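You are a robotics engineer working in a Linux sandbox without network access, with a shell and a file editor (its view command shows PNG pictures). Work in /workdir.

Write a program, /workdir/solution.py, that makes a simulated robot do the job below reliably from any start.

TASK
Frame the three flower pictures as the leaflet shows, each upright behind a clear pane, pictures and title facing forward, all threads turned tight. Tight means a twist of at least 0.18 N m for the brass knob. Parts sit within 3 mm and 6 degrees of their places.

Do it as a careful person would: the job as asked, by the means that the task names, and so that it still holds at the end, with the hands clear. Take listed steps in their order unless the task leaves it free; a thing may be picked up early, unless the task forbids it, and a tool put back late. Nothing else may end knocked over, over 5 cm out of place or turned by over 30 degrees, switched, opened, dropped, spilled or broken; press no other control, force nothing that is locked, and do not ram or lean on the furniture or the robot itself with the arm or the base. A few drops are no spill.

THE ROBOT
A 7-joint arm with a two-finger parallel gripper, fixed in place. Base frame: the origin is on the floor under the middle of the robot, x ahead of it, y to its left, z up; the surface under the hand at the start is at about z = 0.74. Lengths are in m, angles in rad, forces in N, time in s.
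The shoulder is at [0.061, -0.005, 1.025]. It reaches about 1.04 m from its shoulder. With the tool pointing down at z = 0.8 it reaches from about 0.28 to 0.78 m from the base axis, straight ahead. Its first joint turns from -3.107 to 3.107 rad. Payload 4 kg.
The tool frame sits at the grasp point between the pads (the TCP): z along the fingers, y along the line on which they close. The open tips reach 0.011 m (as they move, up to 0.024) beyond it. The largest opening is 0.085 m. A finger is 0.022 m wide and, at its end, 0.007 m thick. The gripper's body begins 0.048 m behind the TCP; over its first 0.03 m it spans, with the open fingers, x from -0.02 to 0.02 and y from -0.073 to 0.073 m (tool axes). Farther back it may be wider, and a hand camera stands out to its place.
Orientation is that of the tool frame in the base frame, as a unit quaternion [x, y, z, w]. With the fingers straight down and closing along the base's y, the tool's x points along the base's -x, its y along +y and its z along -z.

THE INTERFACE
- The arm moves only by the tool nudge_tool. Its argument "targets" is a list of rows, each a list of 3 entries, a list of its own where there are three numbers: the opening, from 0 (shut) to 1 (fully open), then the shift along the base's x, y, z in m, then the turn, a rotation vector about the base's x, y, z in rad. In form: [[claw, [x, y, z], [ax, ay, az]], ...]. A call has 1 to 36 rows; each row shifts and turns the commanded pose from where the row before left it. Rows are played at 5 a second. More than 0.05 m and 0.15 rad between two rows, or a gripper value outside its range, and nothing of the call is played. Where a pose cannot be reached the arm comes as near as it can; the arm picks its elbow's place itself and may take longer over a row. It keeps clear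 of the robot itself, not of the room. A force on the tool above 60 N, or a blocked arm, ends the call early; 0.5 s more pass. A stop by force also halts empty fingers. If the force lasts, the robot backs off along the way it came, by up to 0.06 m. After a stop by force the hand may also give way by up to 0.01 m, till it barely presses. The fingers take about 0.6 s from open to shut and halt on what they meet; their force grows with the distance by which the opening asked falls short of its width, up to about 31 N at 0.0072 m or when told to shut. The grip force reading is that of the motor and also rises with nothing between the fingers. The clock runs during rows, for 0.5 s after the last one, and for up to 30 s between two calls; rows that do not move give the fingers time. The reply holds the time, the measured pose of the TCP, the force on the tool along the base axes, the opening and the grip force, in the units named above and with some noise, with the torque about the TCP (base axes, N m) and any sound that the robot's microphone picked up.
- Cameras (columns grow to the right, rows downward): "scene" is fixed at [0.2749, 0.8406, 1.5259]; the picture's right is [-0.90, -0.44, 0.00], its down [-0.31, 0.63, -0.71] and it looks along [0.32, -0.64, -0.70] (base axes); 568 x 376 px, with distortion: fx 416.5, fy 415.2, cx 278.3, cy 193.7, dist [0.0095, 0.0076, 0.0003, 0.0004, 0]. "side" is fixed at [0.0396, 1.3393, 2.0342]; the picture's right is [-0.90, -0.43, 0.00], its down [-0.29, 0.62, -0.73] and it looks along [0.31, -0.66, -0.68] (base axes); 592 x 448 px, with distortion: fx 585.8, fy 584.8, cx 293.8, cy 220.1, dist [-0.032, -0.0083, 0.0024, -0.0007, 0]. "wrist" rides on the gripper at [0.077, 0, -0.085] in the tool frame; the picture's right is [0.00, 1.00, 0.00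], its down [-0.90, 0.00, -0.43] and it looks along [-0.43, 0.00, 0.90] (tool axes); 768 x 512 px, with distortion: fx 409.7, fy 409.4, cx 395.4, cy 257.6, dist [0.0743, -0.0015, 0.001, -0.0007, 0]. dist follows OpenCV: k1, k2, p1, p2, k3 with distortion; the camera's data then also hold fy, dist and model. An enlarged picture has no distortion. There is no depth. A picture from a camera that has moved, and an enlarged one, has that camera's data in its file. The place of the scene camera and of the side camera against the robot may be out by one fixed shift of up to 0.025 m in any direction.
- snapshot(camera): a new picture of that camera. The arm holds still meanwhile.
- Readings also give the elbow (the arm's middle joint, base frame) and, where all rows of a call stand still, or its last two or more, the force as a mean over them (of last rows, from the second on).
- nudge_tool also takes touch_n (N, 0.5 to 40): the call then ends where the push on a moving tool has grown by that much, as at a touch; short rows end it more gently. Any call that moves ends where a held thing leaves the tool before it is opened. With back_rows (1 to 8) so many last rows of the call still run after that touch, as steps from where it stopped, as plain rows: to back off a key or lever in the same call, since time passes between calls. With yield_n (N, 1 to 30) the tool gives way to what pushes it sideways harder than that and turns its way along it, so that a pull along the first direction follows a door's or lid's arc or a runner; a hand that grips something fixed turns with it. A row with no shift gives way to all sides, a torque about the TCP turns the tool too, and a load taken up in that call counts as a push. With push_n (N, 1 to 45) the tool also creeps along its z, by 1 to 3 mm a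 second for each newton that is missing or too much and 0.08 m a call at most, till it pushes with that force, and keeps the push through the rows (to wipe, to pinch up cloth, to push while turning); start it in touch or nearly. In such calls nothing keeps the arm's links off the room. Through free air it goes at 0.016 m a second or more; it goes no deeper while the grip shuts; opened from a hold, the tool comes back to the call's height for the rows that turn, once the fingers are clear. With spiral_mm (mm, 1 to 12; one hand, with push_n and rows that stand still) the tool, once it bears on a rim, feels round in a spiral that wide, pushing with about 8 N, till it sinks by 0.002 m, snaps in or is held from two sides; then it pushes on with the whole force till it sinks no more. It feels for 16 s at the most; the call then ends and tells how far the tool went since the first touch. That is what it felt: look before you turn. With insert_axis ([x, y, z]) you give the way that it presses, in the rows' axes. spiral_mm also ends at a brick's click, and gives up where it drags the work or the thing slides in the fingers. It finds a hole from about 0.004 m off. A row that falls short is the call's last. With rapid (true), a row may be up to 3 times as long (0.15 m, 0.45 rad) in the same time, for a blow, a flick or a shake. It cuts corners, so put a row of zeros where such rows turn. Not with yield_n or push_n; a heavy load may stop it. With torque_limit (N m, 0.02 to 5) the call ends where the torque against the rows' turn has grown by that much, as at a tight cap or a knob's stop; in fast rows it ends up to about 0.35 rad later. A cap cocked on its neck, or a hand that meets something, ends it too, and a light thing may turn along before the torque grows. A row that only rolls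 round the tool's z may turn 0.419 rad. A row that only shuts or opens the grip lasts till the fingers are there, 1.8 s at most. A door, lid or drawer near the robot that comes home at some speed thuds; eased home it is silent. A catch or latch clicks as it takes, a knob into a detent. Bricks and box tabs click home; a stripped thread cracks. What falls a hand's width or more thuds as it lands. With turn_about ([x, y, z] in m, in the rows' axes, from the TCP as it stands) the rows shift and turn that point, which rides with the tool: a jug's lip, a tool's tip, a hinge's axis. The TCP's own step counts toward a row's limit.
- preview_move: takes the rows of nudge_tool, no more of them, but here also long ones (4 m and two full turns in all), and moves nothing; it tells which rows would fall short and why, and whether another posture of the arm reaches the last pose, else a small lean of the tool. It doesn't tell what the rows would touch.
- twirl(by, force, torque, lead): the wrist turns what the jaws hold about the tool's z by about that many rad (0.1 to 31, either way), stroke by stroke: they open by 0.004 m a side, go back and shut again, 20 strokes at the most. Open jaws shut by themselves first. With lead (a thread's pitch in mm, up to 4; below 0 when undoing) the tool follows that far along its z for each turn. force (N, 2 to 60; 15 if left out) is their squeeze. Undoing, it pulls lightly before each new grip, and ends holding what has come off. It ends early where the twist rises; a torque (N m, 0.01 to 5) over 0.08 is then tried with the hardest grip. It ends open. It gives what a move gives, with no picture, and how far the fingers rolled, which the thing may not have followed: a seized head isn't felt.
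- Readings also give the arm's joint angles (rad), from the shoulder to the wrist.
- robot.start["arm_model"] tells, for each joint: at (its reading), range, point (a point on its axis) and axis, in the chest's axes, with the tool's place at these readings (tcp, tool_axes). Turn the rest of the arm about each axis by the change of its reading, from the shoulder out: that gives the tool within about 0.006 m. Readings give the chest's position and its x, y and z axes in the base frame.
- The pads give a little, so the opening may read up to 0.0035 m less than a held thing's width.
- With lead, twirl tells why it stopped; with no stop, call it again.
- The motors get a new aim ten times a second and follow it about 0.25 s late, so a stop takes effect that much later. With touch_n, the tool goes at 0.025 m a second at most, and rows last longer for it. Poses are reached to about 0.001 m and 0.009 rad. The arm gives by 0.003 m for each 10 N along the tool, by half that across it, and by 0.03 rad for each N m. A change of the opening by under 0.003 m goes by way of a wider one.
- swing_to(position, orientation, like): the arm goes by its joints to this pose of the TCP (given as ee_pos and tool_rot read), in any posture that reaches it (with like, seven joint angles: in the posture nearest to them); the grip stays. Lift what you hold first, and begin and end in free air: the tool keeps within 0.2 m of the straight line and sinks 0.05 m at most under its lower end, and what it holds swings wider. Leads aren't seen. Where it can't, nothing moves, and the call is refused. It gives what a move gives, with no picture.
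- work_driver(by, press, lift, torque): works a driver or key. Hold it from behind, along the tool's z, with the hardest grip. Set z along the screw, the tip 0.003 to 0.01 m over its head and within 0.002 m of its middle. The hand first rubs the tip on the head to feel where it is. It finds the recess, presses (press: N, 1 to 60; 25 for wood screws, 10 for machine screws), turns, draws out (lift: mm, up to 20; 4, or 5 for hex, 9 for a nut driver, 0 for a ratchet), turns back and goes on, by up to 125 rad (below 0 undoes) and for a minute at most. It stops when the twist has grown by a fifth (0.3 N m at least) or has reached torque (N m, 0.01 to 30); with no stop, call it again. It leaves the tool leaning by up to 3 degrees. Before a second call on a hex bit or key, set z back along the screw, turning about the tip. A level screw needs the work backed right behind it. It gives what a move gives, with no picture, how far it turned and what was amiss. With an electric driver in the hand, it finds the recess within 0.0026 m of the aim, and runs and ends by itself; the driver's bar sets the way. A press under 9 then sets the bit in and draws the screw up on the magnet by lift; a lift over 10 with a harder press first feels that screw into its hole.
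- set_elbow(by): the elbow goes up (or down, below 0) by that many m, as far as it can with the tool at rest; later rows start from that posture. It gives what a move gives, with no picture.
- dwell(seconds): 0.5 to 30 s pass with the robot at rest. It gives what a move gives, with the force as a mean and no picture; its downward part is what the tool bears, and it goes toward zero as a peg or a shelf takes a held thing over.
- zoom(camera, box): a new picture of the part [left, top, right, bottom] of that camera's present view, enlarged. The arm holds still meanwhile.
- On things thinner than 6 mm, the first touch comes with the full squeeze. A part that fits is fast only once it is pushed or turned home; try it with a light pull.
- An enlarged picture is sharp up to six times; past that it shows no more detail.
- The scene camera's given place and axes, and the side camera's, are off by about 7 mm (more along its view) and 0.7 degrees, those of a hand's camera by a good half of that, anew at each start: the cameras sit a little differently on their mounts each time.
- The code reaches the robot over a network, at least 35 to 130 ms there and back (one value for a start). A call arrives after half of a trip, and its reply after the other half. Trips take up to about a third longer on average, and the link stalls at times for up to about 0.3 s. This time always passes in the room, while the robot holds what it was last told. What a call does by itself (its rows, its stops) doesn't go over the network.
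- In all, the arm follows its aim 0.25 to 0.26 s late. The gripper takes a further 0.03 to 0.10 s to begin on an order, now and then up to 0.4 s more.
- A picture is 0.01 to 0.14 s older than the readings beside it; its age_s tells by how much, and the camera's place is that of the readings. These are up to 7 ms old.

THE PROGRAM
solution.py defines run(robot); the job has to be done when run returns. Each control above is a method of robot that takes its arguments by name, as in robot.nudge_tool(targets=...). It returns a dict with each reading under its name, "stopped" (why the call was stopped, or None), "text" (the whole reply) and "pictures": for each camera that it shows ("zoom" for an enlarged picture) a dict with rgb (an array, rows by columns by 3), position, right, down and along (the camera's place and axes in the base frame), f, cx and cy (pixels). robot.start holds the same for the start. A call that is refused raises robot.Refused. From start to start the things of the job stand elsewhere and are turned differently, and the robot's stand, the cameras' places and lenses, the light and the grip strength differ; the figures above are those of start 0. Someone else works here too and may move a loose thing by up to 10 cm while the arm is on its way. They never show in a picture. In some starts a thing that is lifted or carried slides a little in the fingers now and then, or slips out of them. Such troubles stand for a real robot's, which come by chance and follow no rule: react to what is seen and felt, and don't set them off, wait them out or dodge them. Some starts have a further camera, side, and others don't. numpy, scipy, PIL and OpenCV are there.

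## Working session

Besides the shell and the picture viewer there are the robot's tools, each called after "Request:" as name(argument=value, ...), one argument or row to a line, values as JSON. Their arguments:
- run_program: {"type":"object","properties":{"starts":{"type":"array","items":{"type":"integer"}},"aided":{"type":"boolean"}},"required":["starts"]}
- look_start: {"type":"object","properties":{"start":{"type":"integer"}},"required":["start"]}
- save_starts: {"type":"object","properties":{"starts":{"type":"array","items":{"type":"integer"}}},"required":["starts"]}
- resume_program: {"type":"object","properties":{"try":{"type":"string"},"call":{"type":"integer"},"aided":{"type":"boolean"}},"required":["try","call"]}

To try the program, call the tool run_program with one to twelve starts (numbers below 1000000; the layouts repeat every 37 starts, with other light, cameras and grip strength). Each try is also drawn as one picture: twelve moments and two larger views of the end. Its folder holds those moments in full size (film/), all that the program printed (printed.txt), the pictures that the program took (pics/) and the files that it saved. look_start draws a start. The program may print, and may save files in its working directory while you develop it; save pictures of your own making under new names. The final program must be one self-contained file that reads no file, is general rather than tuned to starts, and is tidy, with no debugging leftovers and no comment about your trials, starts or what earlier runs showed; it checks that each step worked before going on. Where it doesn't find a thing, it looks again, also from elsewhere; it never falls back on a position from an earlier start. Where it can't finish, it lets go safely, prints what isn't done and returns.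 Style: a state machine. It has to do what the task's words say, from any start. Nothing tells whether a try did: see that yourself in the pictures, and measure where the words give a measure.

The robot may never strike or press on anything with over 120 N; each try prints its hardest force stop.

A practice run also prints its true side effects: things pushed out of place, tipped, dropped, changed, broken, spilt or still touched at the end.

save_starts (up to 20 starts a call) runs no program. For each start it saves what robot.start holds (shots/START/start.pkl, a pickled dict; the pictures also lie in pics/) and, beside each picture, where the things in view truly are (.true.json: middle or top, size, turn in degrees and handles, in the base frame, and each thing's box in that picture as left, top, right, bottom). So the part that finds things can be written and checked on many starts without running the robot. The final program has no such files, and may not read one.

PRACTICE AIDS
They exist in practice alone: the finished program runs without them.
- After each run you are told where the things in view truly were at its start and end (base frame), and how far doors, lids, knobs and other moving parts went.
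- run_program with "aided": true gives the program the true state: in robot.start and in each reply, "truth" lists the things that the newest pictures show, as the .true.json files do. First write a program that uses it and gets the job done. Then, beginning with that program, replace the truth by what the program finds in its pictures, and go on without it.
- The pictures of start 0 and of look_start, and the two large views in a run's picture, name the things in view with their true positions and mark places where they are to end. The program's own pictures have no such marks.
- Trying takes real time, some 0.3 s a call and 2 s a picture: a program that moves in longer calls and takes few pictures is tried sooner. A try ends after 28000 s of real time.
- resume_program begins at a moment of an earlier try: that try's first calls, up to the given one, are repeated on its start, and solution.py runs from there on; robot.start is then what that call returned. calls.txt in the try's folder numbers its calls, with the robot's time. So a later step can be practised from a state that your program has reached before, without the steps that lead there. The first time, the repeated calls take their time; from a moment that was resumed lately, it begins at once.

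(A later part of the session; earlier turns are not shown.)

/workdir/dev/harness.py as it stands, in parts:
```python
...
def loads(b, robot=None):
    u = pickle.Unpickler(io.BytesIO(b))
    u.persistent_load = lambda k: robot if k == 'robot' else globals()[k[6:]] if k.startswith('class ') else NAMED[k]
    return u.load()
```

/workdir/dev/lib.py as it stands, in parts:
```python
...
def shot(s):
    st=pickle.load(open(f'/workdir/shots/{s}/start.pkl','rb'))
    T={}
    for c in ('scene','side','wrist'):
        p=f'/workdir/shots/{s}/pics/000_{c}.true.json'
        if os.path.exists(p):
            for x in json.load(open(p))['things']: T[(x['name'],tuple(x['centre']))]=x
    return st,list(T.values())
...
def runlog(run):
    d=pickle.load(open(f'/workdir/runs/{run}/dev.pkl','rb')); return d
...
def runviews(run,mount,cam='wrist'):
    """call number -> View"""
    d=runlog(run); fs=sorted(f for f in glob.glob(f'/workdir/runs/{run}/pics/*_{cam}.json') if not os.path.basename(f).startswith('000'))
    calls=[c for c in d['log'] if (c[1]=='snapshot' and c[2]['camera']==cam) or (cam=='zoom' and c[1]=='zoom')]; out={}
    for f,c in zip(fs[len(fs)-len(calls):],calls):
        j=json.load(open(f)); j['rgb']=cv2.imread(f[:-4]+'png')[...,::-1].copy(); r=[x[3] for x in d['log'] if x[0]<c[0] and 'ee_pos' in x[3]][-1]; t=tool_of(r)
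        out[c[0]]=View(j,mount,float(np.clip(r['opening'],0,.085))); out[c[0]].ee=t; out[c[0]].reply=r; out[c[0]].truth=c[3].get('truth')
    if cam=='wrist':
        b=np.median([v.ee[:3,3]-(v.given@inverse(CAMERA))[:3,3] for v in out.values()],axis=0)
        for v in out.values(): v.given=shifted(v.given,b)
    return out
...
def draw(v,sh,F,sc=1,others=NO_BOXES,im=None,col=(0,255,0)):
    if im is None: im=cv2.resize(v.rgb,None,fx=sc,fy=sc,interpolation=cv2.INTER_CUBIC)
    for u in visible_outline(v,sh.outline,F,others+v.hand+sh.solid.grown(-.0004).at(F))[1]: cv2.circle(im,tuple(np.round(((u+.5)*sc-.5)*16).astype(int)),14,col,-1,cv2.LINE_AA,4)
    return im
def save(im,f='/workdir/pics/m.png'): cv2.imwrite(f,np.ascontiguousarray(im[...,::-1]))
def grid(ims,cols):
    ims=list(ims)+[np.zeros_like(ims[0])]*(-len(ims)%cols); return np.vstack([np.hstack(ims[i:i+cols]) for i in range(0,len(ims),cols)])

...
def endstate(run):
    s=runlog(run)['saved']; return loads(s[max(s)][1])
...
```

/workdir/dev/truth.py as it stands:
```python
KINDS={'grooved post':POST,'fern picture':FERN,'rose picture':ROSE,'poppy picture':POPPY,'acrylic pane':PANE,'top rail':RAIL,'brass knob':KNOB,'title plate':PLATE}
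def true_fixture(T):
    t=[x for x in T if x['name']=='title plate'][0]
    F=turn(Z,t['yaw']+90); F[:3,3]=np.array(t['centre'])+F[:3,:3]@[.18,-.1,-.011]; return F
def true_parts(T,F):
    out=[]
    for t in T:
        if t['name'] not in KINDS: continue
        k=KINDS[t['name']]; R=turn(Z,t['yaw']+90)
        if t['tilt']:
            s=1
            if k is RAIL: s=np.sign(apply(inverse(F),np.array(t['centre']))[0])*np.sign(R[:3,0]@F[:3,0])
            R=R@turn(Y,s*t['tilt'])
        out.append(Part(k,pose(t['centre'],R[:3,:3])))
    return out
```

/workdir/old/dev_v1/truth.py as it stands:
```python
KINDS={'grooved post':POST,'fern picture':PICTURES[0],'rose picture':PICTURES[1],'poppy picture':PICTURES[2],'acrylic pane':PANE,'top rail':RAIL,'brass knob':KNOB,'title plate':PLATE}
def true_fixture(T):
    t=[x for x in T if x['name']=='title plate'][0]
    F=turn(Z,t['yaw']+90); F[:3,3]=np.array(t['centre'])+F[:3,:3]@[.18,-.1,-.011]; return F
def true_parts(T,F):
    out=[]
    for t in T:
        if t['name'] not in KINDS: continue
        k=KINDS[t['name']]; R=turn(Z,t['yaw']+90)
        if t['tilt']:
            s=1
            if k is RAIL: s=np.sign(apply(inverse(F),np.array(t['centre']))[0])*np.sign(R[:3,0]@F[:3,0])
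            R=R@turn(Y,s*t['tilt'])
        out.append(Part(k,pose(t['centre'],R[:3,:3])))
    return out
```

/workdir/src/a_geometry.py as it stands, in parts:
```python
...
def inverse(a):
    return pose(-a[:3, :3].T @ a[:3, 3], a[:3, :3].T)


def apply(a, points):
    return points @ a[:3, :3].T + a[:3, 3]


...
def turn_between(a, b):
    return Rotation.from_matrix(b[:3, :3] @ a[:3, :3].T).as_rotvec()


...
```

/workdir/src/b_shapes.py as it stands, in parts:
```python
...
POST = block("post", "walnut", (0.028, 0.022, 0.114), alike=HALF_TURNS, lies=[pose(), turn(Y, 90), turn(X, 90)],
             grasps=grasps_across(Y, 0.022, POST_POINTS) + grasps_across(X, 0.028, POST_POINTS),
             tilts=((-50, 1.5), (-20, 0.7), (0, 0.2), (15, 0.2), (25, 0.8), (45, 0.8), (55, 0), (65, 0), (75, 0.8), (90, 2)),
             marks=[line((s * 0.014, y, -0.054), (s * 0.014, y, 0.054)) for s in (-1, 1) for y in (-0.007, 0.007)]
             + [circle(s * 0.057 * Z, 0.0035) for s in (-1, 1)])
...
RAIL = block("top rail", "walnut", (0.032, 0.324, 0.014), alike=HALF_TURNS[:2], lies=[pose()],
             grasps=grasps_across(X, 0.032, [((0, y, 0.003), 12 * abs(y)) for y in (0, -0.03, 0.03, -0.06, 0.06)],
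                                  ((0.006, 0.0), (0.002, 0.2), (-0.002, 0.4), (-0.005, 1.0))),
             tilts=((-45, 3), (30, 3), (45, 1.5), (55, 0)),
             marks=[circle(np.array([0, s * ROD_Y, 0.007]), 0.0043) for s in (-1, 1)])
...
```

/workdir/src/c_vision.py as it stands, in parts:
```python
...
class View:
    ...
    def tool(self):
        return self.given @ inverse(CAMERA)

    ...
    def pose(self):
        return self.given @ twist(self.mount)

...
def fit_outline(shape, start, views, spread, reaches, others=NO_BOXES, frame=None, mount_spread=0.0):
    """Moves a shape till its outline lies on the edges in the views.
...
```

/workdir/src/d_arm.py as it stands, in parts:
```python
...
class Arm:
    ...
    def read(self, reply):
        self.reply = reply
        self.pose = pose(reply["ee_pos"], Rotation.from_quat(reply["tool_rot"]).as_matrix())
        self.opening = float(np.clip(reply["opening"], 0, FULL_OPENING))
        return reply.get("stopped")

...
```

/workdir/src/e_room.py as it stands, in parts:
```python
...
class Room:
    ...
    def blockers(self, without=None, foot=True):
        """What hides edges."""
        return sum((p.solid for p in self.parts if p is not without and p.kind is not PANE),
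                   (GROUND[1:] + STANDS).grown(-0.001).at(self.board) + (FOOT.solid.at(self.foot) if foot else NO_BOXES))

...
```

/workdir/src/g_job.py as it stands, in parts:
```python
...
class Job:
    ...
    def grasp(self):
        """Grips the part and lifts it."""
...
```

```bash
cd /workdir && sed -i "s|fs=sorted(f for f in glob.glob(f'/workdir/runs/{run}/pics/\*_{cam}.json') if not os.path.basename(f).startswith('000'))|fs=sorted((f for f in glob.glob(f'/workdir/runs/{run}/pics/*_{cam}.json') if not os.path.basename(f).startswith('000')),key=lambda f:int(os.path.basename(f).split('_')[0]))|" dev/lib.py && cat > t21.py <<'E'
exec(open('/workdir/dev/lib.py').read())
for run in sys.argv[1:]:
    S=endstate(run); V=runviews(run,S['arm'].mount); D=runlog(run)['saved']; ims=[]
    for n,(name,b) in D.items():
        if name=='align' and n+1 in V:
            s=loads(b); v=V[n+1]; k=s['transfer'].part.kind
            if k is not RAIL: continue
            known=v.tool@s['held']; T=[t for t in v.truth if t['name']=='top rail']
            if not T: continue
            F=true_fixture(shot(int(run.split('start')[1]))[1]); bias=s['room'].board[:3,3]-F[:3,3]
            tr=np.array(T[0]['centre'])+bias
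            pads=v.tool@pose(.015*Z)
            seen,share=fit_outline(k,known,[v],[0.003,0.0004,0.003,0.004,0.04,0.004],[0.003,0.002,0.001,0.001],s['room'].blockers(s['transfer'].part),pads)
            R=known[:3,:3]
            print(run,n,s['transfer'].grasp.tilt,'true-known',(tr-known[:3,3])@R*1e3,'seen-known',(seen[:3,3]-known[:3,3])@R*1e3,(turn_between(known,seen)@R*1e3).round(),round(share,2),T[0]['tilt'],T[0]['foot_top_z'])
            ims.append(draw(v,k,known,3)[:330,900:1500])
    save(grid(ims[:9],3),f'/workdir/pics/{run}.png')
E
python t21.py 015_start1 015_start2 015_start5 015_start7 015_start12
```

```text
015_start1 333 55 true-known [-0.003  0.635 -0.439] seen-known [ 0.192 -0.16  -1.362] [-14.  -0.  -1.] 0.97 0 [0.93, 0.944]
015_start1 358 55 true-known [0.634 0.022 0.016] seen-known [ 0.279  1.985 -0.996] [ 1. -0. -3.] 0.87 0 [0.93, 0.946]
015_start1 386 55 true-known [ 0.323  3.516 -2.581] seen-known [ 0.186 -0.269 -1.123] [ 8. -0. -5.] 0.73 0 [0.928, 0.943]
015_start1 392 55 true-known [ 0.261  3.154 -1.875] seen-known [ 0.161  0.381 -0.865] [ 5.  0. -4.] 0.74 0 [0.928, 0.942]
015_start1 397 55 true-known [ 0.08   2.892 -2.58 ] seen-known [ 0.129  0.786 -0.904] [ 3. -0. -4.] 0.75 0 [0.927, 0.942]
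015_start1 402 55 true-known [ 0.633  3.285 -1.892] seen-known [ 0.071  0.037 -1.073] [ 9.  0. -3.] 0.69 0 [0.927, 0.942]
015_start1 436 50 true-known [ 0.196 -0.201 -0.992] seen-known [ 0.009 -0.441  0.035] [ 4. -0. -1.] 0.78 0 [0.929, 0.944]
015_start1 494 35 true-known [ 0.089 -0.266  0.269] seen-known [0.093 0.03  0.98 ] [11.  0. -2.] 1.0 0 [0.93, 0.947]
015_start2 270 55 true-known [-0.636 -1.213  0.116] seen-known [ 0.199  2.249 -1.123] [-1. -0. -1.] 0.82 0 [0.93, 0.944]
015_start2 276 55 true-known [-0.804 -3.268  1.6  ] seen-known [ 0.057  1.128 -0.315] [-4. -0.  0.] 0.85 0 [0.931, 0.946]
015_start2 282 55 true-known [-0.635 -3.839  1.313] seen-known [0.035 0.312 0.125] [-4. -0. -0.] 0.89 0 [0.931, 0.945]
015_start2 287 55 true-known [-0.675 -4.381  1.829] seen-known [0.015 0.496 0.077] [-5. -0. -1.] 0.89 0 [0.931, 0.946]
015_start2 292 55 true-known [-0.969 -3.864  1.126] seen-known [ 0.034  0.585 -0.025] [-6. -0. -1.] 0.89 0 [0.931, 0.946]
015_start2 301 55 true-known [-0.723 -3.675  1.266] seen-known [0.051 0.553 0.549] [-10.  -0.  -1.] 0.87 0 [0.773, 0.787]
015_start2 325 55 true-known [-0.772 -0.795 -0.138] seen-known [ 0.138  1.992 -0.558] [-5. -0. -2.] 0.92 0 [0.929, 0.944]
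015_start5 275 -15 true-known [ 0.04   1.135 -0.064] seen-known [ 0.031 -0.018 -0.342] [-4.  0.  5.] 0.98 0 [0.772, 0.786]
015_start5 299 55 true-known [ 0.476 -0.284  0.442] seen-known [-0.138  2.335 -0.949] [4. 0. 3.] 0.8 1 [0.929, 0.944]
015_start5 305 55 true-known [-0.197 -2.946  0.86 ] seen-known [ 0.038  2.048 -0.212] [-0.  0.  0.] 0.66 1 [0.931, 0.946]
015_start5 312 55 true-known [-0.09  -3.733 -0.883] seen-known [ 0.028  0.61  -0.702] [-3.  0.  1.] 0.8 0 [0.928, 0.944]
015_start5 317 55 true-known [-0.161 -4.348 -0.725] seen-known [ 0.042  1.968 -0.984] [ 1. -0.  1.] 0.65 0 [0.93, 0.944]
015_start5 322 55 true-known [-0.031 -3.704 -0.598] seen-known [ 0.061  2.169 -1.251] [ 3. -0.  1.] 0.69 0 [0.928, 0.943]
015_start5 333 55 true-known [ 0.118 -3.766 -1.227] seen-known [-0.022  0.047 -2.079] [-8. -0. -0.] 0.75 0 [0.769, 0.785]
015_start5 357 55 true-known [ 0.194 -0.059 -0.231] seen-known [ 0.05   0.912 -0.387] [-1. -0. -2.] 0.8 0 [0.929, 0.944]
015_start7 45 20 true-known [ 0.167  0.842 -0.381] seen-known [-0.011 -0.012  0.455] [-2.  0. -0.] 0.99 0 [0.771, 0.785]
015_start12 52 inf true-known [ 0.634 -0.458 -4.031] seen-known [ 0.019 -0.886 -4.685] [-51.   1.  -5.] 0.78 8 [0.752, 0.796]
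```

View /workdir/pics/015_start2.png

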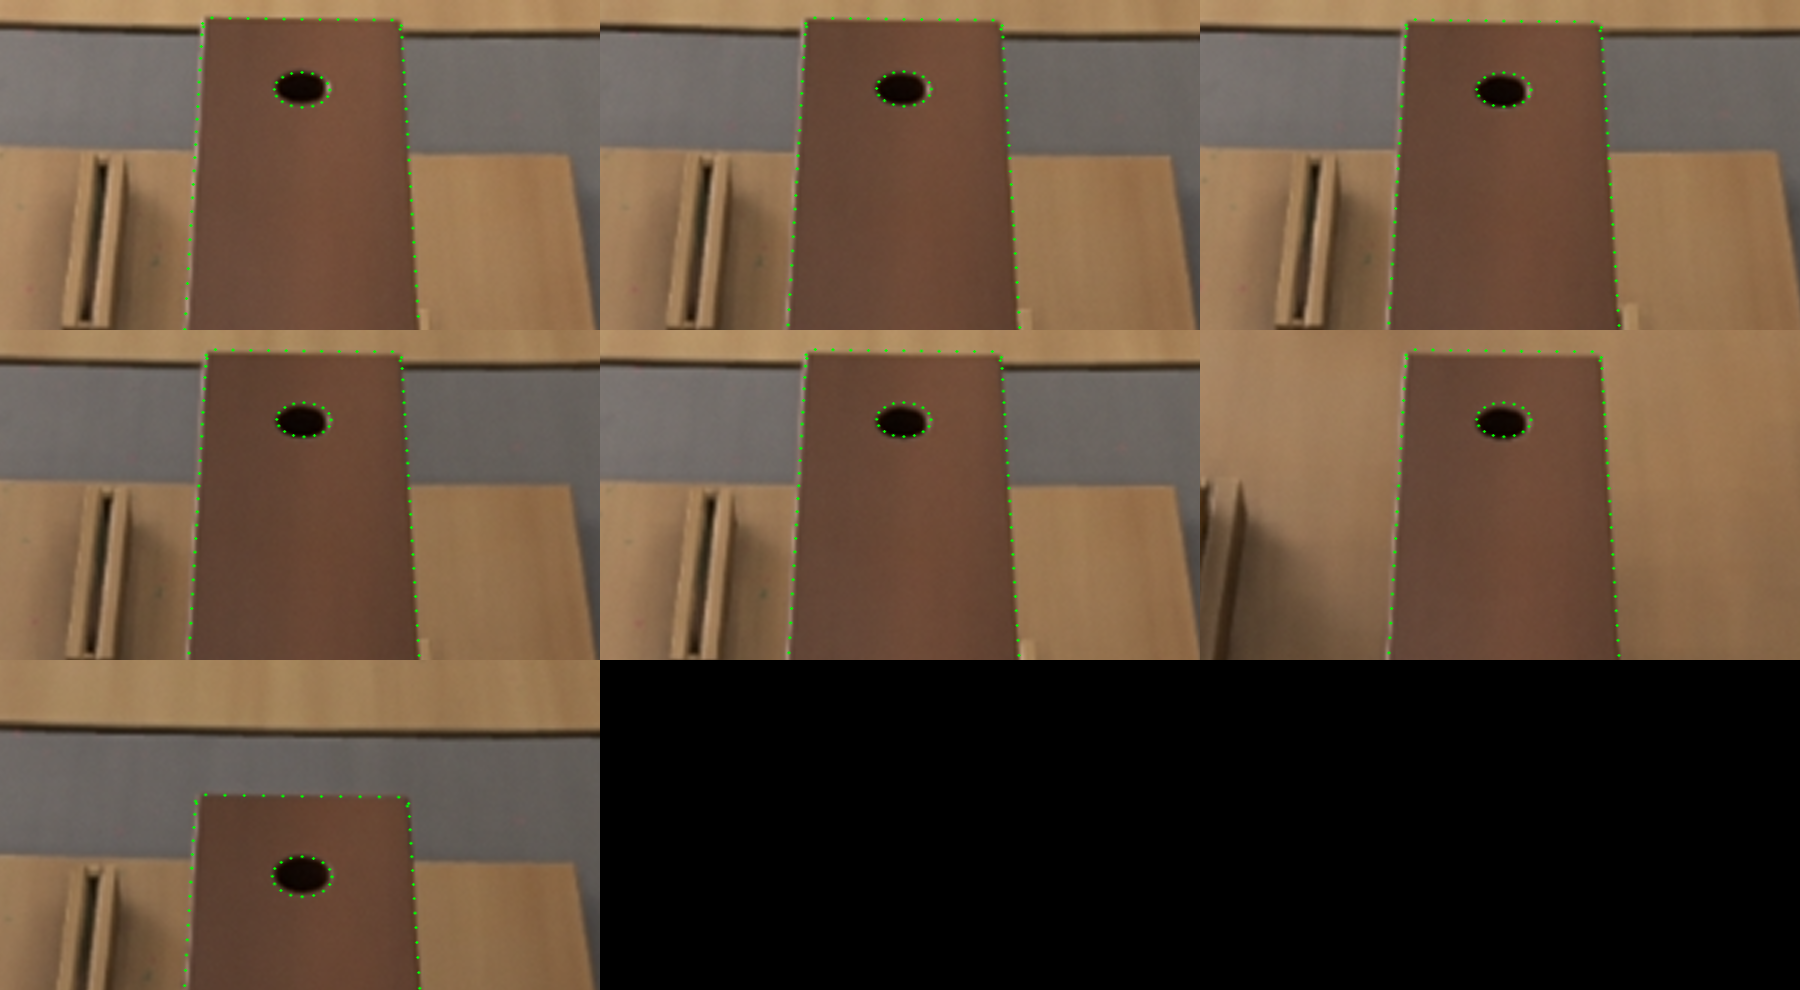

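```bash
cd /workdir && cat > t22.py <<'E'
exec(open('/workdir/dev/lib.py').read())
np.set_printoptions(precision=1)
NAME={v:k for k,v in KINDS.items()}
for run in sys.argv[1:]:
    S=endstate(run); V=runviews(run,S['arm'].mount); D=runlog(run)['saved']; prev=None
    F=true_fixture(shot(int(run.split('start')[1]))[1]); bias=S['room'].board[:3,3]-F[:3,3]
    for n,(name,b) in D.items():
        if name=='align' and n+1 in V:
            s=loads(b); v=V[n+1]; k=s['transfer'].part.kind
            known=v.tool@s['held']; T=[t for t in v.truth if t['name']==NAME[k]]
            if not T or s['misses']: continue
            t=min(T,key=lambda t:np.linalg.norm(t['centre']-known[:3,3]))
            d=(np.array(t['centre'])+bias-known[:3,3])@F[:3,:3]*1e3
            if np.abs(d).max()>1.6 or (k in(POST,RAIL) and t['tilt']%90>1): print(run,n,k.name,s['transfer'].grasp.tilt,'true-known(board axes)',d,'tilt',t['tilt'],'in tool',d@F[:3,:3].T@v.tool[:3,:3])
E
python t22.py 015_start{1,2,5,7,12,19} 014_start{1,5,16} 2>&1 | tail -50; grep -B12 -A12 "slid too far" runs/015_start19/notes.txt | cut -c1-170
```

```text
015_start1 257 pane 15 true-known(board axes) [ 0.6  0.1 -6. ] tilt 1 in tool [-1.  -0.1  5.9]
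015_start1 386 top rail 55 true-known(board axes) [ 0.3  3.5 -2.6] tilt 0 in tool [-0.1  0.3  4.4]
015_start2 38 post 75 true-known(board axes) [-2.2 -0.3 -0.3] tilt 0 in tool [-0.9  0.3 -2. ]
015_start2 85 post 75 true-known(board axes) [-2.  -0.7 -1.1] tilt 0 in tool [-1.6  0.7 -1.6]
015_start2 301 top rail 55 true-known(board axes) [-0.7 -3.7  1.3] tilt 0 in tool [-1.  -0.7 -3.7]
015_start5 333 top rail 55 true-known(board axes) [ 0.1 -3.8 -1.2] tilt 0 in tool [-3.1  0.1 -2.4]
015_start12 52 top rail inf true-known(board axes) [-0.6  0.5 -4. ] tilt 8 in tool [-2.4 -0.   3.3]
014_start1 175 post 55 true-known(board axes) [ 0.   3.4 -0.3] tilt 176 in tool [1.6 0.  2.9]
014_start5 110 post 65 true-known(board axes) [-1.8  0.1 -0. ] tilt 0 in tool [-0.8 -0.1 -1.6]
014_start5 278 top rail -15 true-known(board axes) [-0.3  2.4  0.6] tilt 0 in tool [ 2.2 -0.3 -1.2]
014_start16 44 post 75 true-known(board axes) [-2.3  0.2  0.2] tilt 1 in tool [-0.4 -0.2 -2.3]
014_start16 64 post 75 true-known(board axes) [-1.9  0.2 -1.2] tilt 0 in tool [-1.6 -0.2 -1.6]
014_start16 87 post 90 true-known(board axes) [-1.3  1.7 -1.1] tilt 0 in tool [-1.1 -0.3 -2.1]
#246 t536 held? 0.675 [-2.9 -0.0 14.1 | -0 -212 1] end [-17.0 0.1 -10.8 | 1 212 -0]
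#248 t540 over [ -0.5  -0.9 118.2] [ 2. -2.  1.] [0.1, -0.7, -0.6] [0.02, 0.01, 0.0]
#249 t541 over [ -0.3   0.2 118.1] [ 2. -2.  1.] [0.1, 0.0, -0.6] [0.0, 0.03, 0.0]
#250 t543 lower 0.106 True [  1.2   0.3 114.7] [-0. -2.  1.] [-0.1, -0.4, 0.9] [0.0, 0.02, -0.02]
#250 t543 == try_again real 885
#252 t545 held 0.601 [-0.6 0.2 0.9 | 0 3 -1] end [0.1 -0.2 -1.0 | -0 -3 1] 0.081
#252 t545 held? 0.786 [6.4 -0.0 5.4 | -0 -220 0] end [-13.0 0.0 1.3 | 1 220 0]
#255 t550 over [  0.6  -0.1 118.7] [-4.  4. -1.] [0.3, 0.1, -0.7] [-0.02, -0.01, 0.02]
#256 t552 lower 0.106 True [  0.5  -0.  111.5] [-4.  2. -1.] [0.0, -0.6, 1.4] [0.0, 0.01, 0.0]
#256 t552 == try_again real 900
#258 t554 held 0.441 [0.7 -0.0 0.3 | 0 -21 -0] end [-1.3 -0.0 0.2 | 0 21 0] 0.081
#258 t554 held? 0.816 [-7.3 0.1 -4.4 | 1 221 -1] end [12.9 -0.3 2.3 | -1 -221 1]
#258 t554 SETBACK in align the pane has slid too far in the fingers
#259 t554 == recover real 913
#259 t554 == park real 913
#260 t558 SETBACK in park there is no room for the pane
#261 t558 == recover real 915
#261 t558 == park real 915
#262 t560 SETBACK in park there is no room for the pane
#263 t560 == recover real 918
#263 t560 == park real 918
#264 t561 SETBACK in park there is no room for the pane
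#265 t561 == recover real 921
#265 t561 == park real 921
#266 t563 SETBACK in park there is no room for the pane
```

```bash
cd /workdir && awk '/plan .*pane/{n++} n>=1' runs/015_start19/notes.txt | awk '/plan .*pane/{buf=""} {buf=buf"\n"$0} /slid too far/{print buf; exit}' | cut -c1-170 | head -32; cat > t23.py <<'E'
exec(open('/workdir/dev/lib.py').read())
NAME={v:k for k,v in KINDS.items()}
run=sys.argv[1]; a,b=int(sys.argv[2]),int(sys.argv[3]); S=endstate(run); V=runviews(run,S['arm'].mount); D=runlog(run)['saved']; ims=[]
F=true_fixture(shot(int(run.split('start')[1]))[1]); bias=S['room'].board[:3,3]-F[:3,3]
for n,(name,bb) in D.items():
    if name=='align' and n+1 in V and a<=n<=b:
        s=loads(bb); v=V[n+1]; k=s['transfer'].part.kind; known=v.tool@s['held']
        T=[t for t in v.truth if t['name']==NAME[k]]; t=min(T,key=lambda t:np.linalg.norm(t['centre']-known[:3,3]))
        print(n,(np.array(t['centre'])+bias-known[:3,3])@F[:3,:3]*1e3,t['tilt'],t['yaw'])
        ims.append(np.hstack([v.rgb[60:,200:600],draw(v,k,known,1)[60:,200:600]]))
save(grid(ims,2))
E
python t23.py 015_start19 225 260
```

```text
#222 t495 plan  pane [-0.04  -0.29   0.056] to [-0.006 -0.     0.076] tilt 25 cost 0.392 fall 0.024 0.016
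#225 t504 seen 0.772 [0.8 0.0 -0.0 | -0 -0 -27]
#229 t510 at grasp False [-0.5 0.2 0.5 | 2 -1 -1] [0.5, 0.9, 1.6]
#230 t511 gripped 0.081 20.700 [-0.3 0.0 0.3 | 4 -1 -1] [-0.7, 0.0, -0.5]
#231 t513 == carry real 836
#234 t517 held 0.557 [-1.1 0.7 -0.0 | -1 2 -5] end [-0.9 -1.0 -0.4 | -3 -2 4] 0.081
#234 t517 held? 0.760 [7.0 -0.0 0.8 | 1 -209 -1] end [-13.7 -0.0 5.1 | 0 209 1]
#237 t523 over [ -0.2  -0.3 118.4] [-5.  2.  3.] [-1.3, -0.1, -1.1] [0.02, -0.04, -0.04]
#238 t525 lower 0.106 True [  0.2  -0.4 114.6] [-2. -1. -0.] [-0.4, -0.9, 0.8] [0.01, 0.02, 0.0]
#238 t525 == try_again real 855
#240 t526 held 0.513 [0.0 -0.0 -0.3 | -1 5 1] end [0.4 -0.0 0.3 | 0 -5 -1] 0.081
#240 t526 held? 0.808 [-7.4 0.7 -0.5 | -1 207 -5] end [13.2 -1.0 -1.5 | -4 -207 3]
#243 t533 over [ -0.6  -0.2 119.3] [-2. -2.  0.] [-0.3, -0.5, -0.5] [0.03, 0.02, 0.01]
#244 t534 lower 0.106 True [ -0.3   0.  114.8] [ 2. -2.  1.] [-0.3, -0.9, 0.1] [-0.02, 0.0, 0.01]
#244 t534 == try_again real 870
#246 t536 held 0.598 [-0.6 0.2 0.8 | 1 4 -1] end [0.1 -0.2 -0.9 | -0 -4 1] 0.081
#246 t536 held? 0.675 [-2.9 -0.0 14.1 | -0 -212 1] end [-17.0 0.1 -10.8 | 1 212 -0]
#248 t540 over [ -0.5  -0.9 118.2] [ 2. -2.  1.] [0.1, -0.7, -0.6] [0.02, 0.01, 0.0]
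#249 t541 over [ -0.3   0.2 118.1] [ 2. -2.  1.] [0.1, 0.0, -0.6] [0.0, 0.03, 0.0]
#250 t543 lower 0.106 True [  1.2   0.3 114.7] [-0. -2.  1.] [-0.1, -0.4, 0.9] [0.0, 0.02, -0.02]
#250 t543 == try_again real 885
#252 t545 held 0.601 [-0.6 0.2 0.9 | 0 3 -1] end [0.1 -0.2 -1.0 | -0 -3 1] 0.081
#252 t545 held? 0.786 [6.4 -0.0 5.4 | -0 -220 0] end [-13.0 0.0 1.3 | 1 220 0]
#255 t550 over [  0.6  -0.1 118.7] [-4.  4. -1.] [0.3, 0.1, -0.7] [-0.02, -0.01, 0.02]
#256 t552 lower 0.106 True [  0.5  -0.  111.5] [-4.  2. -1.] [0.0, -0.6, 1.4] [0.0, 0.01, 0.0]
#256 t552 == try_again real 900
#258 t554 held 0.441 [0.7 -0.0 0.3 | 0 -21 -0] end [-1.3 -0.0 0.2 | 0 21 0] 0.081
#258 t554 held? 0.816 [-7.3 0.1 -4.4 | 1 221 -1] end [12.9 -0.3 2.3 | -1 -221 1]
#258 t554 SETBACK in align the pane has slid too far in the fingers
233 [-0.882  0.169  0.226] 0 -88.0
239 [ 1.933  0.084 -3.555] 12 -89.0
245 [ 0.567  0.879 -0.512] 0 -89.0
251 [ 0.1    1.326 -0.721] 0 -89.0
257 [ 1.369  0.843 -0.816] 13 -89.0
```

View /workdir/pics/m.png

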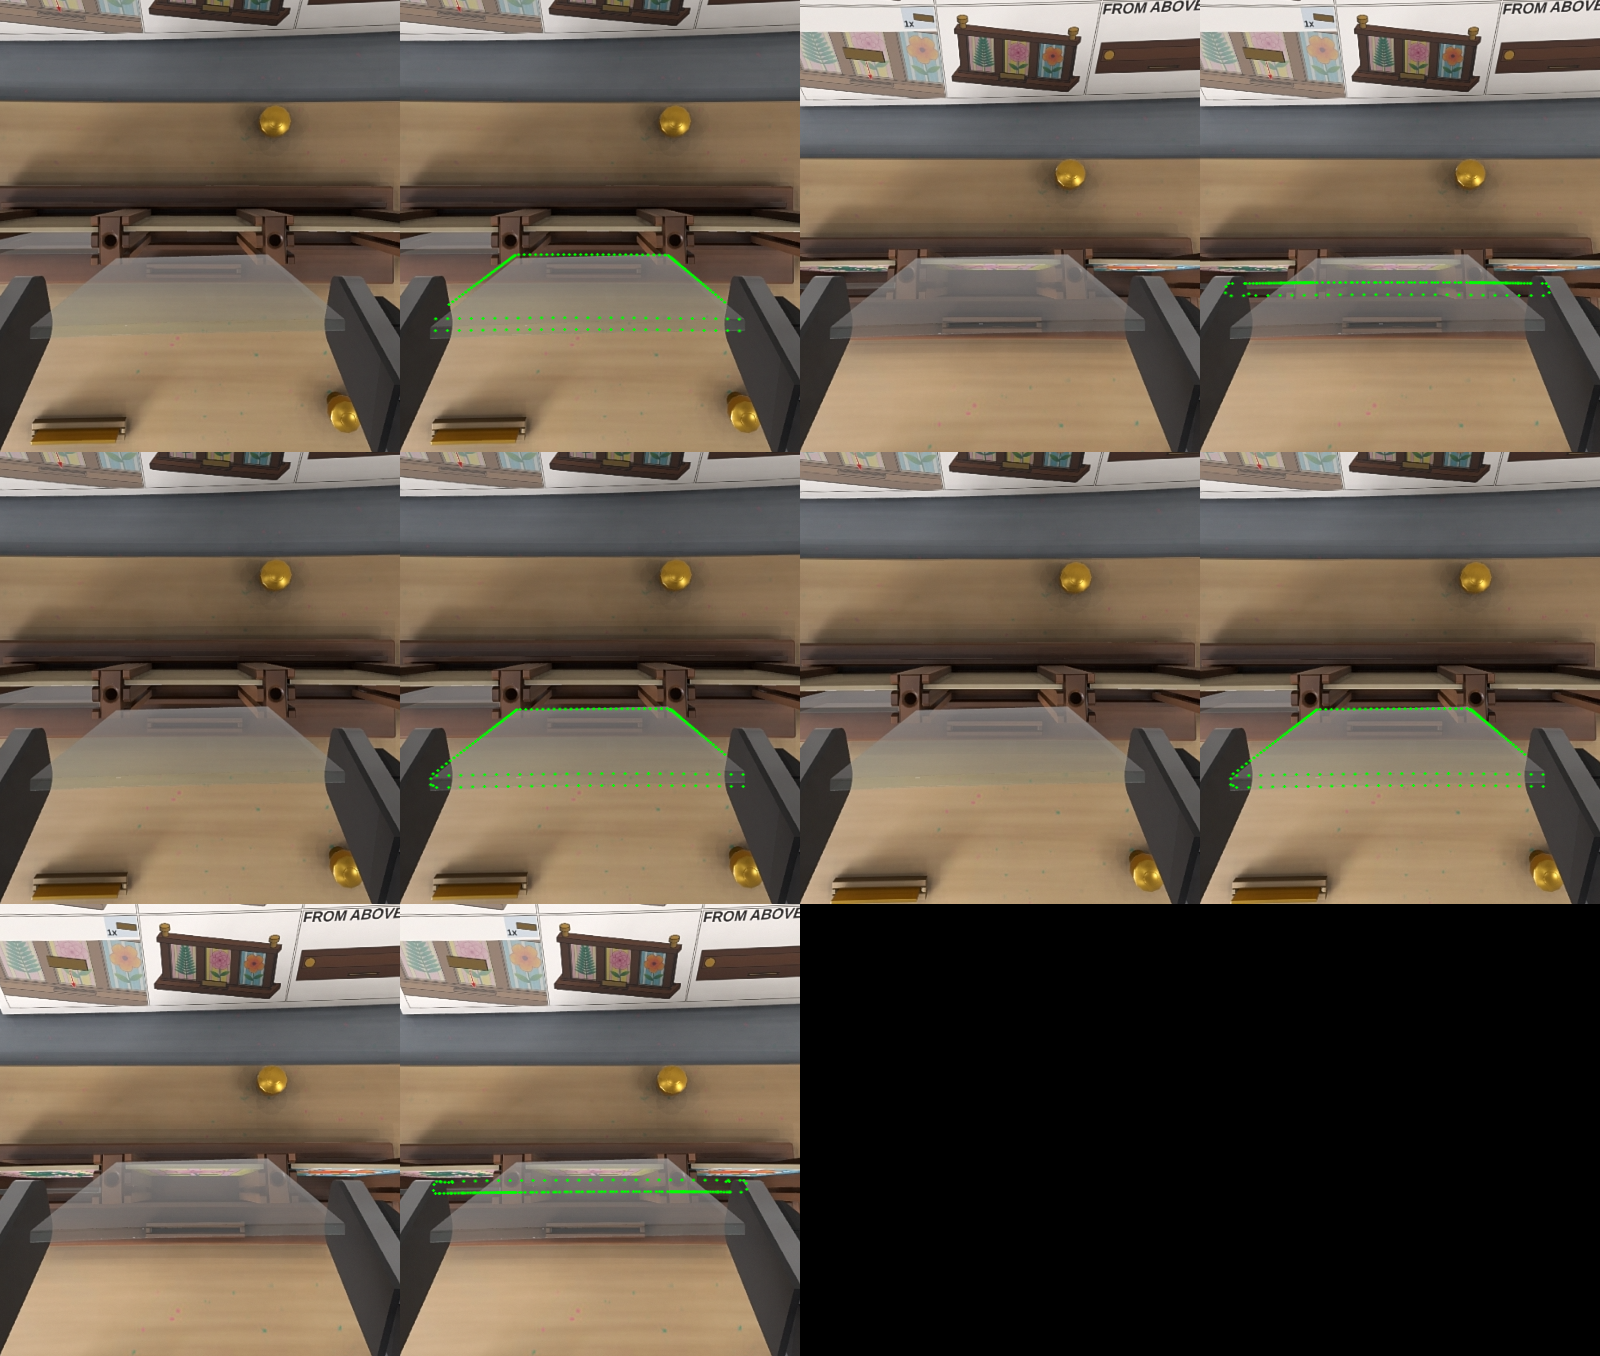

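```bash
cd /workdir && awk '/plan .*top rail/{f=1} /start_thread/{f=0} f' runs/015_start1/notes.txt | grep -v -E "== (recover|search|choose|carry)|standing|fronts|over" | cut -c1-170 | head -90; echo ======; grep -B14 -A3 "slipped out" runs/015_start7/notes.txt | cut -c1-170
```

```text
#305 t619 plan  top rail [0.103 0.034 0.007] to [0.    0.    0.141] tilt 55 cost 0.400 fall 0.000 0.016
#308 t625 seen 0.778 [-0.8 0.4 -0.0 | 0 0 -1]
#312 t631 at grasp False [0.6 0.7 0.3 | -3 1 -0] [0.4, 0.2, 0.2]
#313 t632 gripped 0.032 43.500 [0.7 0.6 0.1 | -0 2 -2] [0.5, 0.0, -0.2]
#314 t634 SETBACK in grasp the top rail slipped out of the fingers
#316 t635 not found: top rail
#322 t647 found top rail 0.870 [0.106 0.033 0.007]
#322 t647 plan  top rail [0.106 0.033 0.007] to [0.    0.    0.141] tilt 55 cost 1.120 fall 0.000 0.016
#325 t654 seen 0.886 [-0.7 -0.1 0.0 | -0 -0 3]
#329 t660 at grasp False [0.3 0.9 -0.3 | -2 -9 -2] [-0.4, -0.4, 0.8]
#330 t662 gripped 0.032 42.900 [0.7 0.6 -0.1 | -2 -9 -2] [0.8, 0.0, 0.2]
#334 t669 held 0.968 [-0.3 0.2 0.2 | -1 -14 0] end [0.2 -0.3 -1.4 | -14 -0 -1] 0.032
#337 t673 lower 0.016 False [ 1.2  0.3 16.4] [ 0.  1. -2.] [-3.1, 1.0, 0.2] [0.02, 0.09, 0.01]
#338 t675 lower 0.007 True [ 1.   0.7 14.4] [ 1. -4. -1.] [-1.4, -0.4, -0.3] [0.05, -0.05, -0.16]
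#341 t678 put 0.922 [1.1 1.5 8.0 | -2 0 -2] foot 0.848 [-0.1 0.3 -0.0 | 0 -0 1] 0.000
#341 t678 SETBACK in verify the top rail is not where it was put
#341 t678 not found: top rail
#347 t692 placed? top rail 0.820 [1.0 1.6 14.0 | 0 2 4]
#347 t692 plan  top rail [0.001 0.002 0.155] to [0.    0.    0.141] tilt 55 cost 0.000 fall 0.000 0.016
#350 t698 seen 0.754 [0.2 0.0 -0.0 | 0 -0 -9]
#354 t703 at grasp False [-1.2 0.5 0.4 | 7 -2 -3] [0.0, 0.3, 0.0]
#355 t704 gripped 0.032 42.200 [-1.5 0.0 0.3 | 6 -1 -7] [-3.3, 2.0, -0.4]
#359 t711 held 0.872 [0.3 0.3 2.2 | -3 1 2] end [0.3 2.0 -1.0 | 1 -0 -3] 0.032
#363 t716 lower 0.016 False [ 0.1  1.2 15.9] [-1.  7.  4.] [2.6, 1.4, 0.3] [0.0, -0.04, 0.11]
#364 t717 lower 0.007 True [ 0.6  1.1 12.6] [ 2. -0.  3.] [1.3, 1.8, 1.6] [0.02, -0.05, 0.19]
#367 t720 put 0.341 [0.7 -0.1 8.9 | 1 0 1] foot 0.824 [0.1 0.2 -0.0 | 0 -0 1] 0.000
#367 t720 SETBACK in verify the top rail is not where it was put
#367 t720 not found: top rail
#375 t742 placed? top rail 0.840 [0.4 -0.6 16.0 | 1 1 6]
#375 t742 plan  top rail [ 0.    -0.001  0.157] to [0.    0.    0.141] tilt 55 cost 2.400 fall 0.000 0.016
#378 t747 seen 0.761 [1.4 -3.3 0.0 | -0 -0 -3]
#382 t752 at grasp False [-0.1 0.0 -1.1 | 8 -4 -1] [0.3, 0.5, 0.0]
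#383 t754 gripped 0.032 43.000 [-0.1 -0.4 -1.3 | 9 -3 1] [-2.8, -0.2, 0.2]
#387 t758 held 0.728 [-1.1 0.2 0.4 | -4 8 3] end [0.2 -0.2 -1.1 | 8 -0 -5] 0.032
#387 t758 held? 0.806 [4.0 0.5 10.7 | -6 -23 5] end [0.5 10.8 -3.0 | -23 0 -8]
#391 t764 lower 0.016 True [ 0.5 -0.1 26.4] [ 2. -5.  0.] [0.6, -0.1, 1.8] [-0.14, 0.15, 0.03]
#391 t764 == try_again real 1174
#393 t766 held 0.741 [-0.5 0.1 0.8 | -3 5 2] end [0.2 0.4 -0.9 | 5 0 -4] 0.032
#393 t766 held? 0.799 [0.7 0.4 7.5 | -6 0 3] end [0.4 6.5 -3.7 | 0 -1 -7]
#396 t771 lower 0.016 True [ 0.8  0.6 26.4] [ 4. -6.  2.] [-0.1, -0.2, -0.3] [0.05, -0.04, -0.03]
#396 t771 == try_again real 1183
#398 t772 held 0.750 [-0.3 0.1 1.2 | -3 3 2] end [0.1 0.8 -0.9 | 3 -0 -4] 0.032
#398 t772 held? 0.801 [0.6 0.4 7.3 | -5 -1 3] end [0.4 6.3 -3.7 | -1 -1 -6]
#401 t778 lower 0.016 True [-0.4  1.2 26. ] [ 4. -6.  2.] [-0.4, -0.3, 0.1] [-0.04, 0.08, 0.08]
#401 t778 == try_again real 1193
#403 t779 held 0.692 [-0.9 0.1 0.6 | -2 9 2] end [0.1 0.1 -1.1 | 9 0 -3] 0.032
#403 t779 held? 0.816 [0.3 0.3 7.1 | -5 -4 3] end [0.4 6.0 -3.9 | -4 0 -6]
#408 t787 lower 0.016 False [ 0.2  0.3 16.7] [ 1. -3. -4.] [2.0, 1.3, -1.3] [-0.02, -0.04, 0.01]
#409 t788 lower 0.007 True [ 0.2  0.3 15.4] [ 4. -6. -3.] [-0.1, 1.4, 0.5] [-0.07, 0.08, 0.09]
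#412 t791 put 0.371 [0.2 0.3 8.8 | 3 -0 -2] foot 0.811 [0.3 0.5 -0.0 | -0 0 -1] 0.001
#412 t791 SETBACK in verify the top rail is not where it was put
#412 t791 == check_foot real 1210
#419 t806 check foot 0.765 [0.6 0.2 -0.0 | 0 -0 2]
#419 t806 not found: top rail
#425 t815 placed? top rail 0.840 [-0.1 -1.2 14.5 | -2 7 -3]
#425 t815 plan  top rail [ 0.    -0.001  0.155] to [0.001 0.    0.141] tilt 50 cost 2.470 fall 0.000 0.016
#428 t822 seen 0.814 [-0.7 -0.3 -0.0 | -0 -0 -4]
#432 t828 at grasp False [-0.2 0.5 -1.4 | 2 -4 -2] [0.6, 0.3, 0.5]
#433 t829 gripped 0.032 42.600 [-0.1 0.4 -1.4 | 3 -4 -4] [-0.2, 0.8, -0.3]
#437 t833 held 0.782 [-0.2 0.1 -0.5 | -1 4 1] end [0.0 -0.4 0.0 | 4 -0 -1] 0.032
#442 t839 lower 0.016 False [-0.5  0.1 15.3] [ 7.  3. -4.] [-0.5, -0.7, -0.6] [0.05, -0.05, 0.02]
#443 t840 lower 0.007 False [ 0.6 -0.  10.3] [ 7. -1. -1.] [-1.9, -0.4, 4.5] [0.1, -0.07, 0.08]
#444 t841 lower -0.003 True [ 0.6 -0.3 10.4] [ 6.  2. -1.] [-0.7, 0.9, -0.2] [0.02, -0.04, 0.05]
#447 t844 put 0.165 [0.4 -0.0 3.0 | 1 0 -10] foot 0.806 [-0.4 0.1 -0.0 | -0 0 -1] 0.001
#447 t844 SETBACK in verify the top rail is not where it was put
#447 t844 not found: top rail
#453 t852 placed? top rail 0.630 [0.5 -0.0 14.6 | -1 -2 -6]
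#453 t852 not found: top rail
#459 t863 placed? top rail 0.590 [0.4 -0.0 13.2 | 7 -1 -6]
#459 t863 not found: top rail
#465 t877 placed? top rail 0.510 [0.7 0.1 5.7 | 31 -2 -3]
#465 t877 not found: top rail
#471 t890 placed? top rail 0.580 [0.7 0.1 5.8 | 32 -2 -3]
#471 t890 not found: top rail
#477 t903 placed? top rail 0.590 [0.8 0.2 5.5 | 30 -3 -3]
#477 t903 not found: top rail
#483 t916 placed? top rail 0.600 [0.9 0.2 6.6 | 39 -9 -4]
#483 t916 plan  top rail [0.001 0.    0.148] to [0.001 0.    0.141] tilt 35 cost 2.500 fall 0.000 0.016
#486 t924 seen 0.966 [-0.3 0.1 -0.0 | 0 -0 -1]
#490 t930 at grasp False [0.3 1.1 1.3 | 4 -7 -3] [-0.5, 0.3, -0.6]
#491 t931 gripped 0.032 43.000 [0.2 -0.3 1.1 | -2 -7 -5] [-1.5, 0.6, -1.0]
#495 t935 held 1.000 [0.5 0.1 -0.8 | -1 11 2] end [0.1 0.1 1.0 | 11 0 -2] 0.032
#498 t939 lower 0.016 False [-0.2  0.3 17.2] [ 0. -1.  1.] [-0.4, 0.3, -0.8] [-0.01, 0.01, -0.02]
#499 t941 lower 0.007 True [ 0.4 -0.4 12.5] [ 0. -1.  1.] [-0.5, -0.4, -0.3] [-0.02, 0.02, -0.05]
#502 t943 put 0.928 [-0.6 0.0 -2.7 | -1 -0 -2] foot 0.995 [-0.1 0.4 -0.0 | -0 0 -2] 0.001
#502 t943 plan  knob [-0.146 -0.155  0.015] to [0.    0.144 0.163] tilt 0 cost 0.000 fall 0.000 0.016
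#505 t948 seen 0.791 [0.8 0.2 -0.0 | -0 0 -0]
#509 t954 at grasp False [-1.2 -0.2 -0.1 | 2 -2 -0] [-0.4, -0.3, 0.3]
#510 t955 gripped 0.026 42.500 [-0.0 -0.4 -0.7 | 2 -0 -0] [0.5, -0.9, 1.1]
#511 t957 SETBACK in grasp the knob slipped out of the fingers
======
#82 t213 gripped 0.022 24.500 [-0.9 0.2 0.2 | -3 1 4] [0.1, -0.5, 0.4]
#83 t215 == carry real 379
#86 t222 held 0.830 [0.1 -0.0 -0.7 | -0 2 -2] end [-0.6 -0.1 0.2 | -2 -2 0] 0.022
#88 t224 over [-0.5 -0.3 74.7] [-5.  4.  6.] [0.1, -0.1, -0.6] [-0.01, -0.04, 0.0]
#89 t226 lower 0.062 False [ 0.1 -0.2 62.7] [-3.  3.  7.] [-0.5, 1.2, 0.2] [0.08, 0.04, 0.02]
#90 t229 lower 0.007 False [ 0.3 -0.   7. ] [-5.  4.  6.] [-1.3, 0.5, -0.6] [0.06, 0.03, -0.01]
#91 t232 lower -0.003 True [ 0.5 -0.   0.5] [-3.  3.  4.] [0.8, 0.0, 1.2] [0.03, 0.01, 0.0]
#94 t234 put 0.948 [-0.4 -0.1 0.7 | -2 3 7] foot 0.727 [0.5 -0.4 -0.0 | 0 0 1] 0.001
#94 t234 == choose real 412
#94 t234 plan  post [-0.153 -0.26   0.014] to [ 0.    -0.048  0.077] tilt 80 cost 1.200 fall 0.000 0.016
#98 t247 seen 0.631 [-0.2 1.1 -0.0 | -0 -0 -3]
#102 t253 at grasp False [0.5 -0.8 -0.2 | -6 2 2] [0.2, -0.1, 0.4]
#103 t254 gripped 0.022 24.600 [0.4 -0.8 -0.1 | -6 2 2] [0.1, -1.1, 0.0]
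#104 t256 == carry real 437
#106 t265 SETBACK in align the post slipped out of the fingers
#107 t265 == recover real 451
#107 t265 == choose real 451
#107 t265 == search real 451
```

```bash
cd /workdir && cat > t24.py <<'E'
exec(open('/workdir/dev/lib.py').read())
run=sys.argv[1]; S=endstate(run); V=runviews(run,S['arm'].mount); ns=[n for n in V if int(sys.argv[2])<=n<=int(sys.argv[3])]; print(ns)
F=true_fixture(shot(int(run.split('start')[1]))[1])
for n in ns:
    print(n,[(t['name'][-5:],(apply(inverse(F),np.array(t['centre']))*1e3).round().astype(int).tolist(),t['tilt']) for t in V[n].truth if len(sys.argv)<5 or any(w in t['name'] for w in sys.argv[4].split(','))])
save(grid([V[n].rgb for n in ns[:6]],2))
E
python t24.py 015_start1 341 375 rail,pane,picture
```

```text
[341, 344, 347, 350, 359, 367, 370, 375]
341 [('cture', [7, 96, 76], 0), (' pane', [-7, 96, 76], 0), ('cture', [6, 0, 76], 0), (' pane', [-7, 0, 76], 0), ('cture', [6, -96, 76], 0), (' pane', [-7, -96, 76], 0), (' rail', [1, 1, 155], 0)]
344 [('cture', [7, 96, 76], 0), (' pane', [-7, 96, 76], 0), ('cture', [6, 0, 76], 0), (' pane', [-7, 0, 76], 0), ('cture', [6, -96, 76], 0), (' pane', [-7, -96, 76], 0), (' rail', [1, 1, 155], 0)]
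347 [('cture', [7, 96, 76], 0), (' pane', [-7, 96, 76], 0), ('cture', [6, 0, 76], 0), (' pane', [-7, 0, 76], 0), ('cture', [6, -96, 76], 0), (' pane', [-7, -96, 76], 0), (' rail', [1, 1, 155], 0)]
350 [('cture', [7, 96, 76], 0), (' pane', [-7, 96, 76], 0), ('cture', [6, 0, 76], 0), (' pane', [-7, 0, 76], 0), ('cture', [6, -96, 76], 0), (' pane', [-7, -96, 76], 0), (' rail', [1, 1, 155], 0)]
359 [('cture', [7, 96, 76], 0), (' pane', [-7, 96, 76], 0), ('cture', [6, 0, 76], 0), (' pane', [-7, 0, 76], 0), ('cture', [6, -96, 76], 0), (' pane', [-7, -96, 76], 0), (' rail', [-1, 0, 186], 0)]
367 [('cture', [7, 96, 76], 0), (' pane', [-7, 96, 76], 0), ('cture', [6, 0, 76], 0), (' pane', [-7, 0, 76], 0), ('cture', [6, -96, 76], 0), (' pane', [-7, -96, 76], 0), (' rail', [0, -1, 155], 0)]
370 [('cture', [7, 96, 76], 0), (' pane', [-7, 96, 76], 0), ('cture', [6, 0, 76], 0), (' pane', [-7, 0, 76], 0), ('cture', [6, -96, 76], 0), (' pane', [-7, -96, 76], 0), (' rail', [0, -1, 155], 0)]
375 [('cture', [7, 96, 76], 0), (' pane', [-7, 96, 76], 0), ('cture', [6, 0, 76], 0), (' pane', [-7, 0, 76], 0), ('cture', [6, -96, 76], 0), (' pane', [-7, -96, 76], 0), (' rail', [0, -1, 155], 0)]
```

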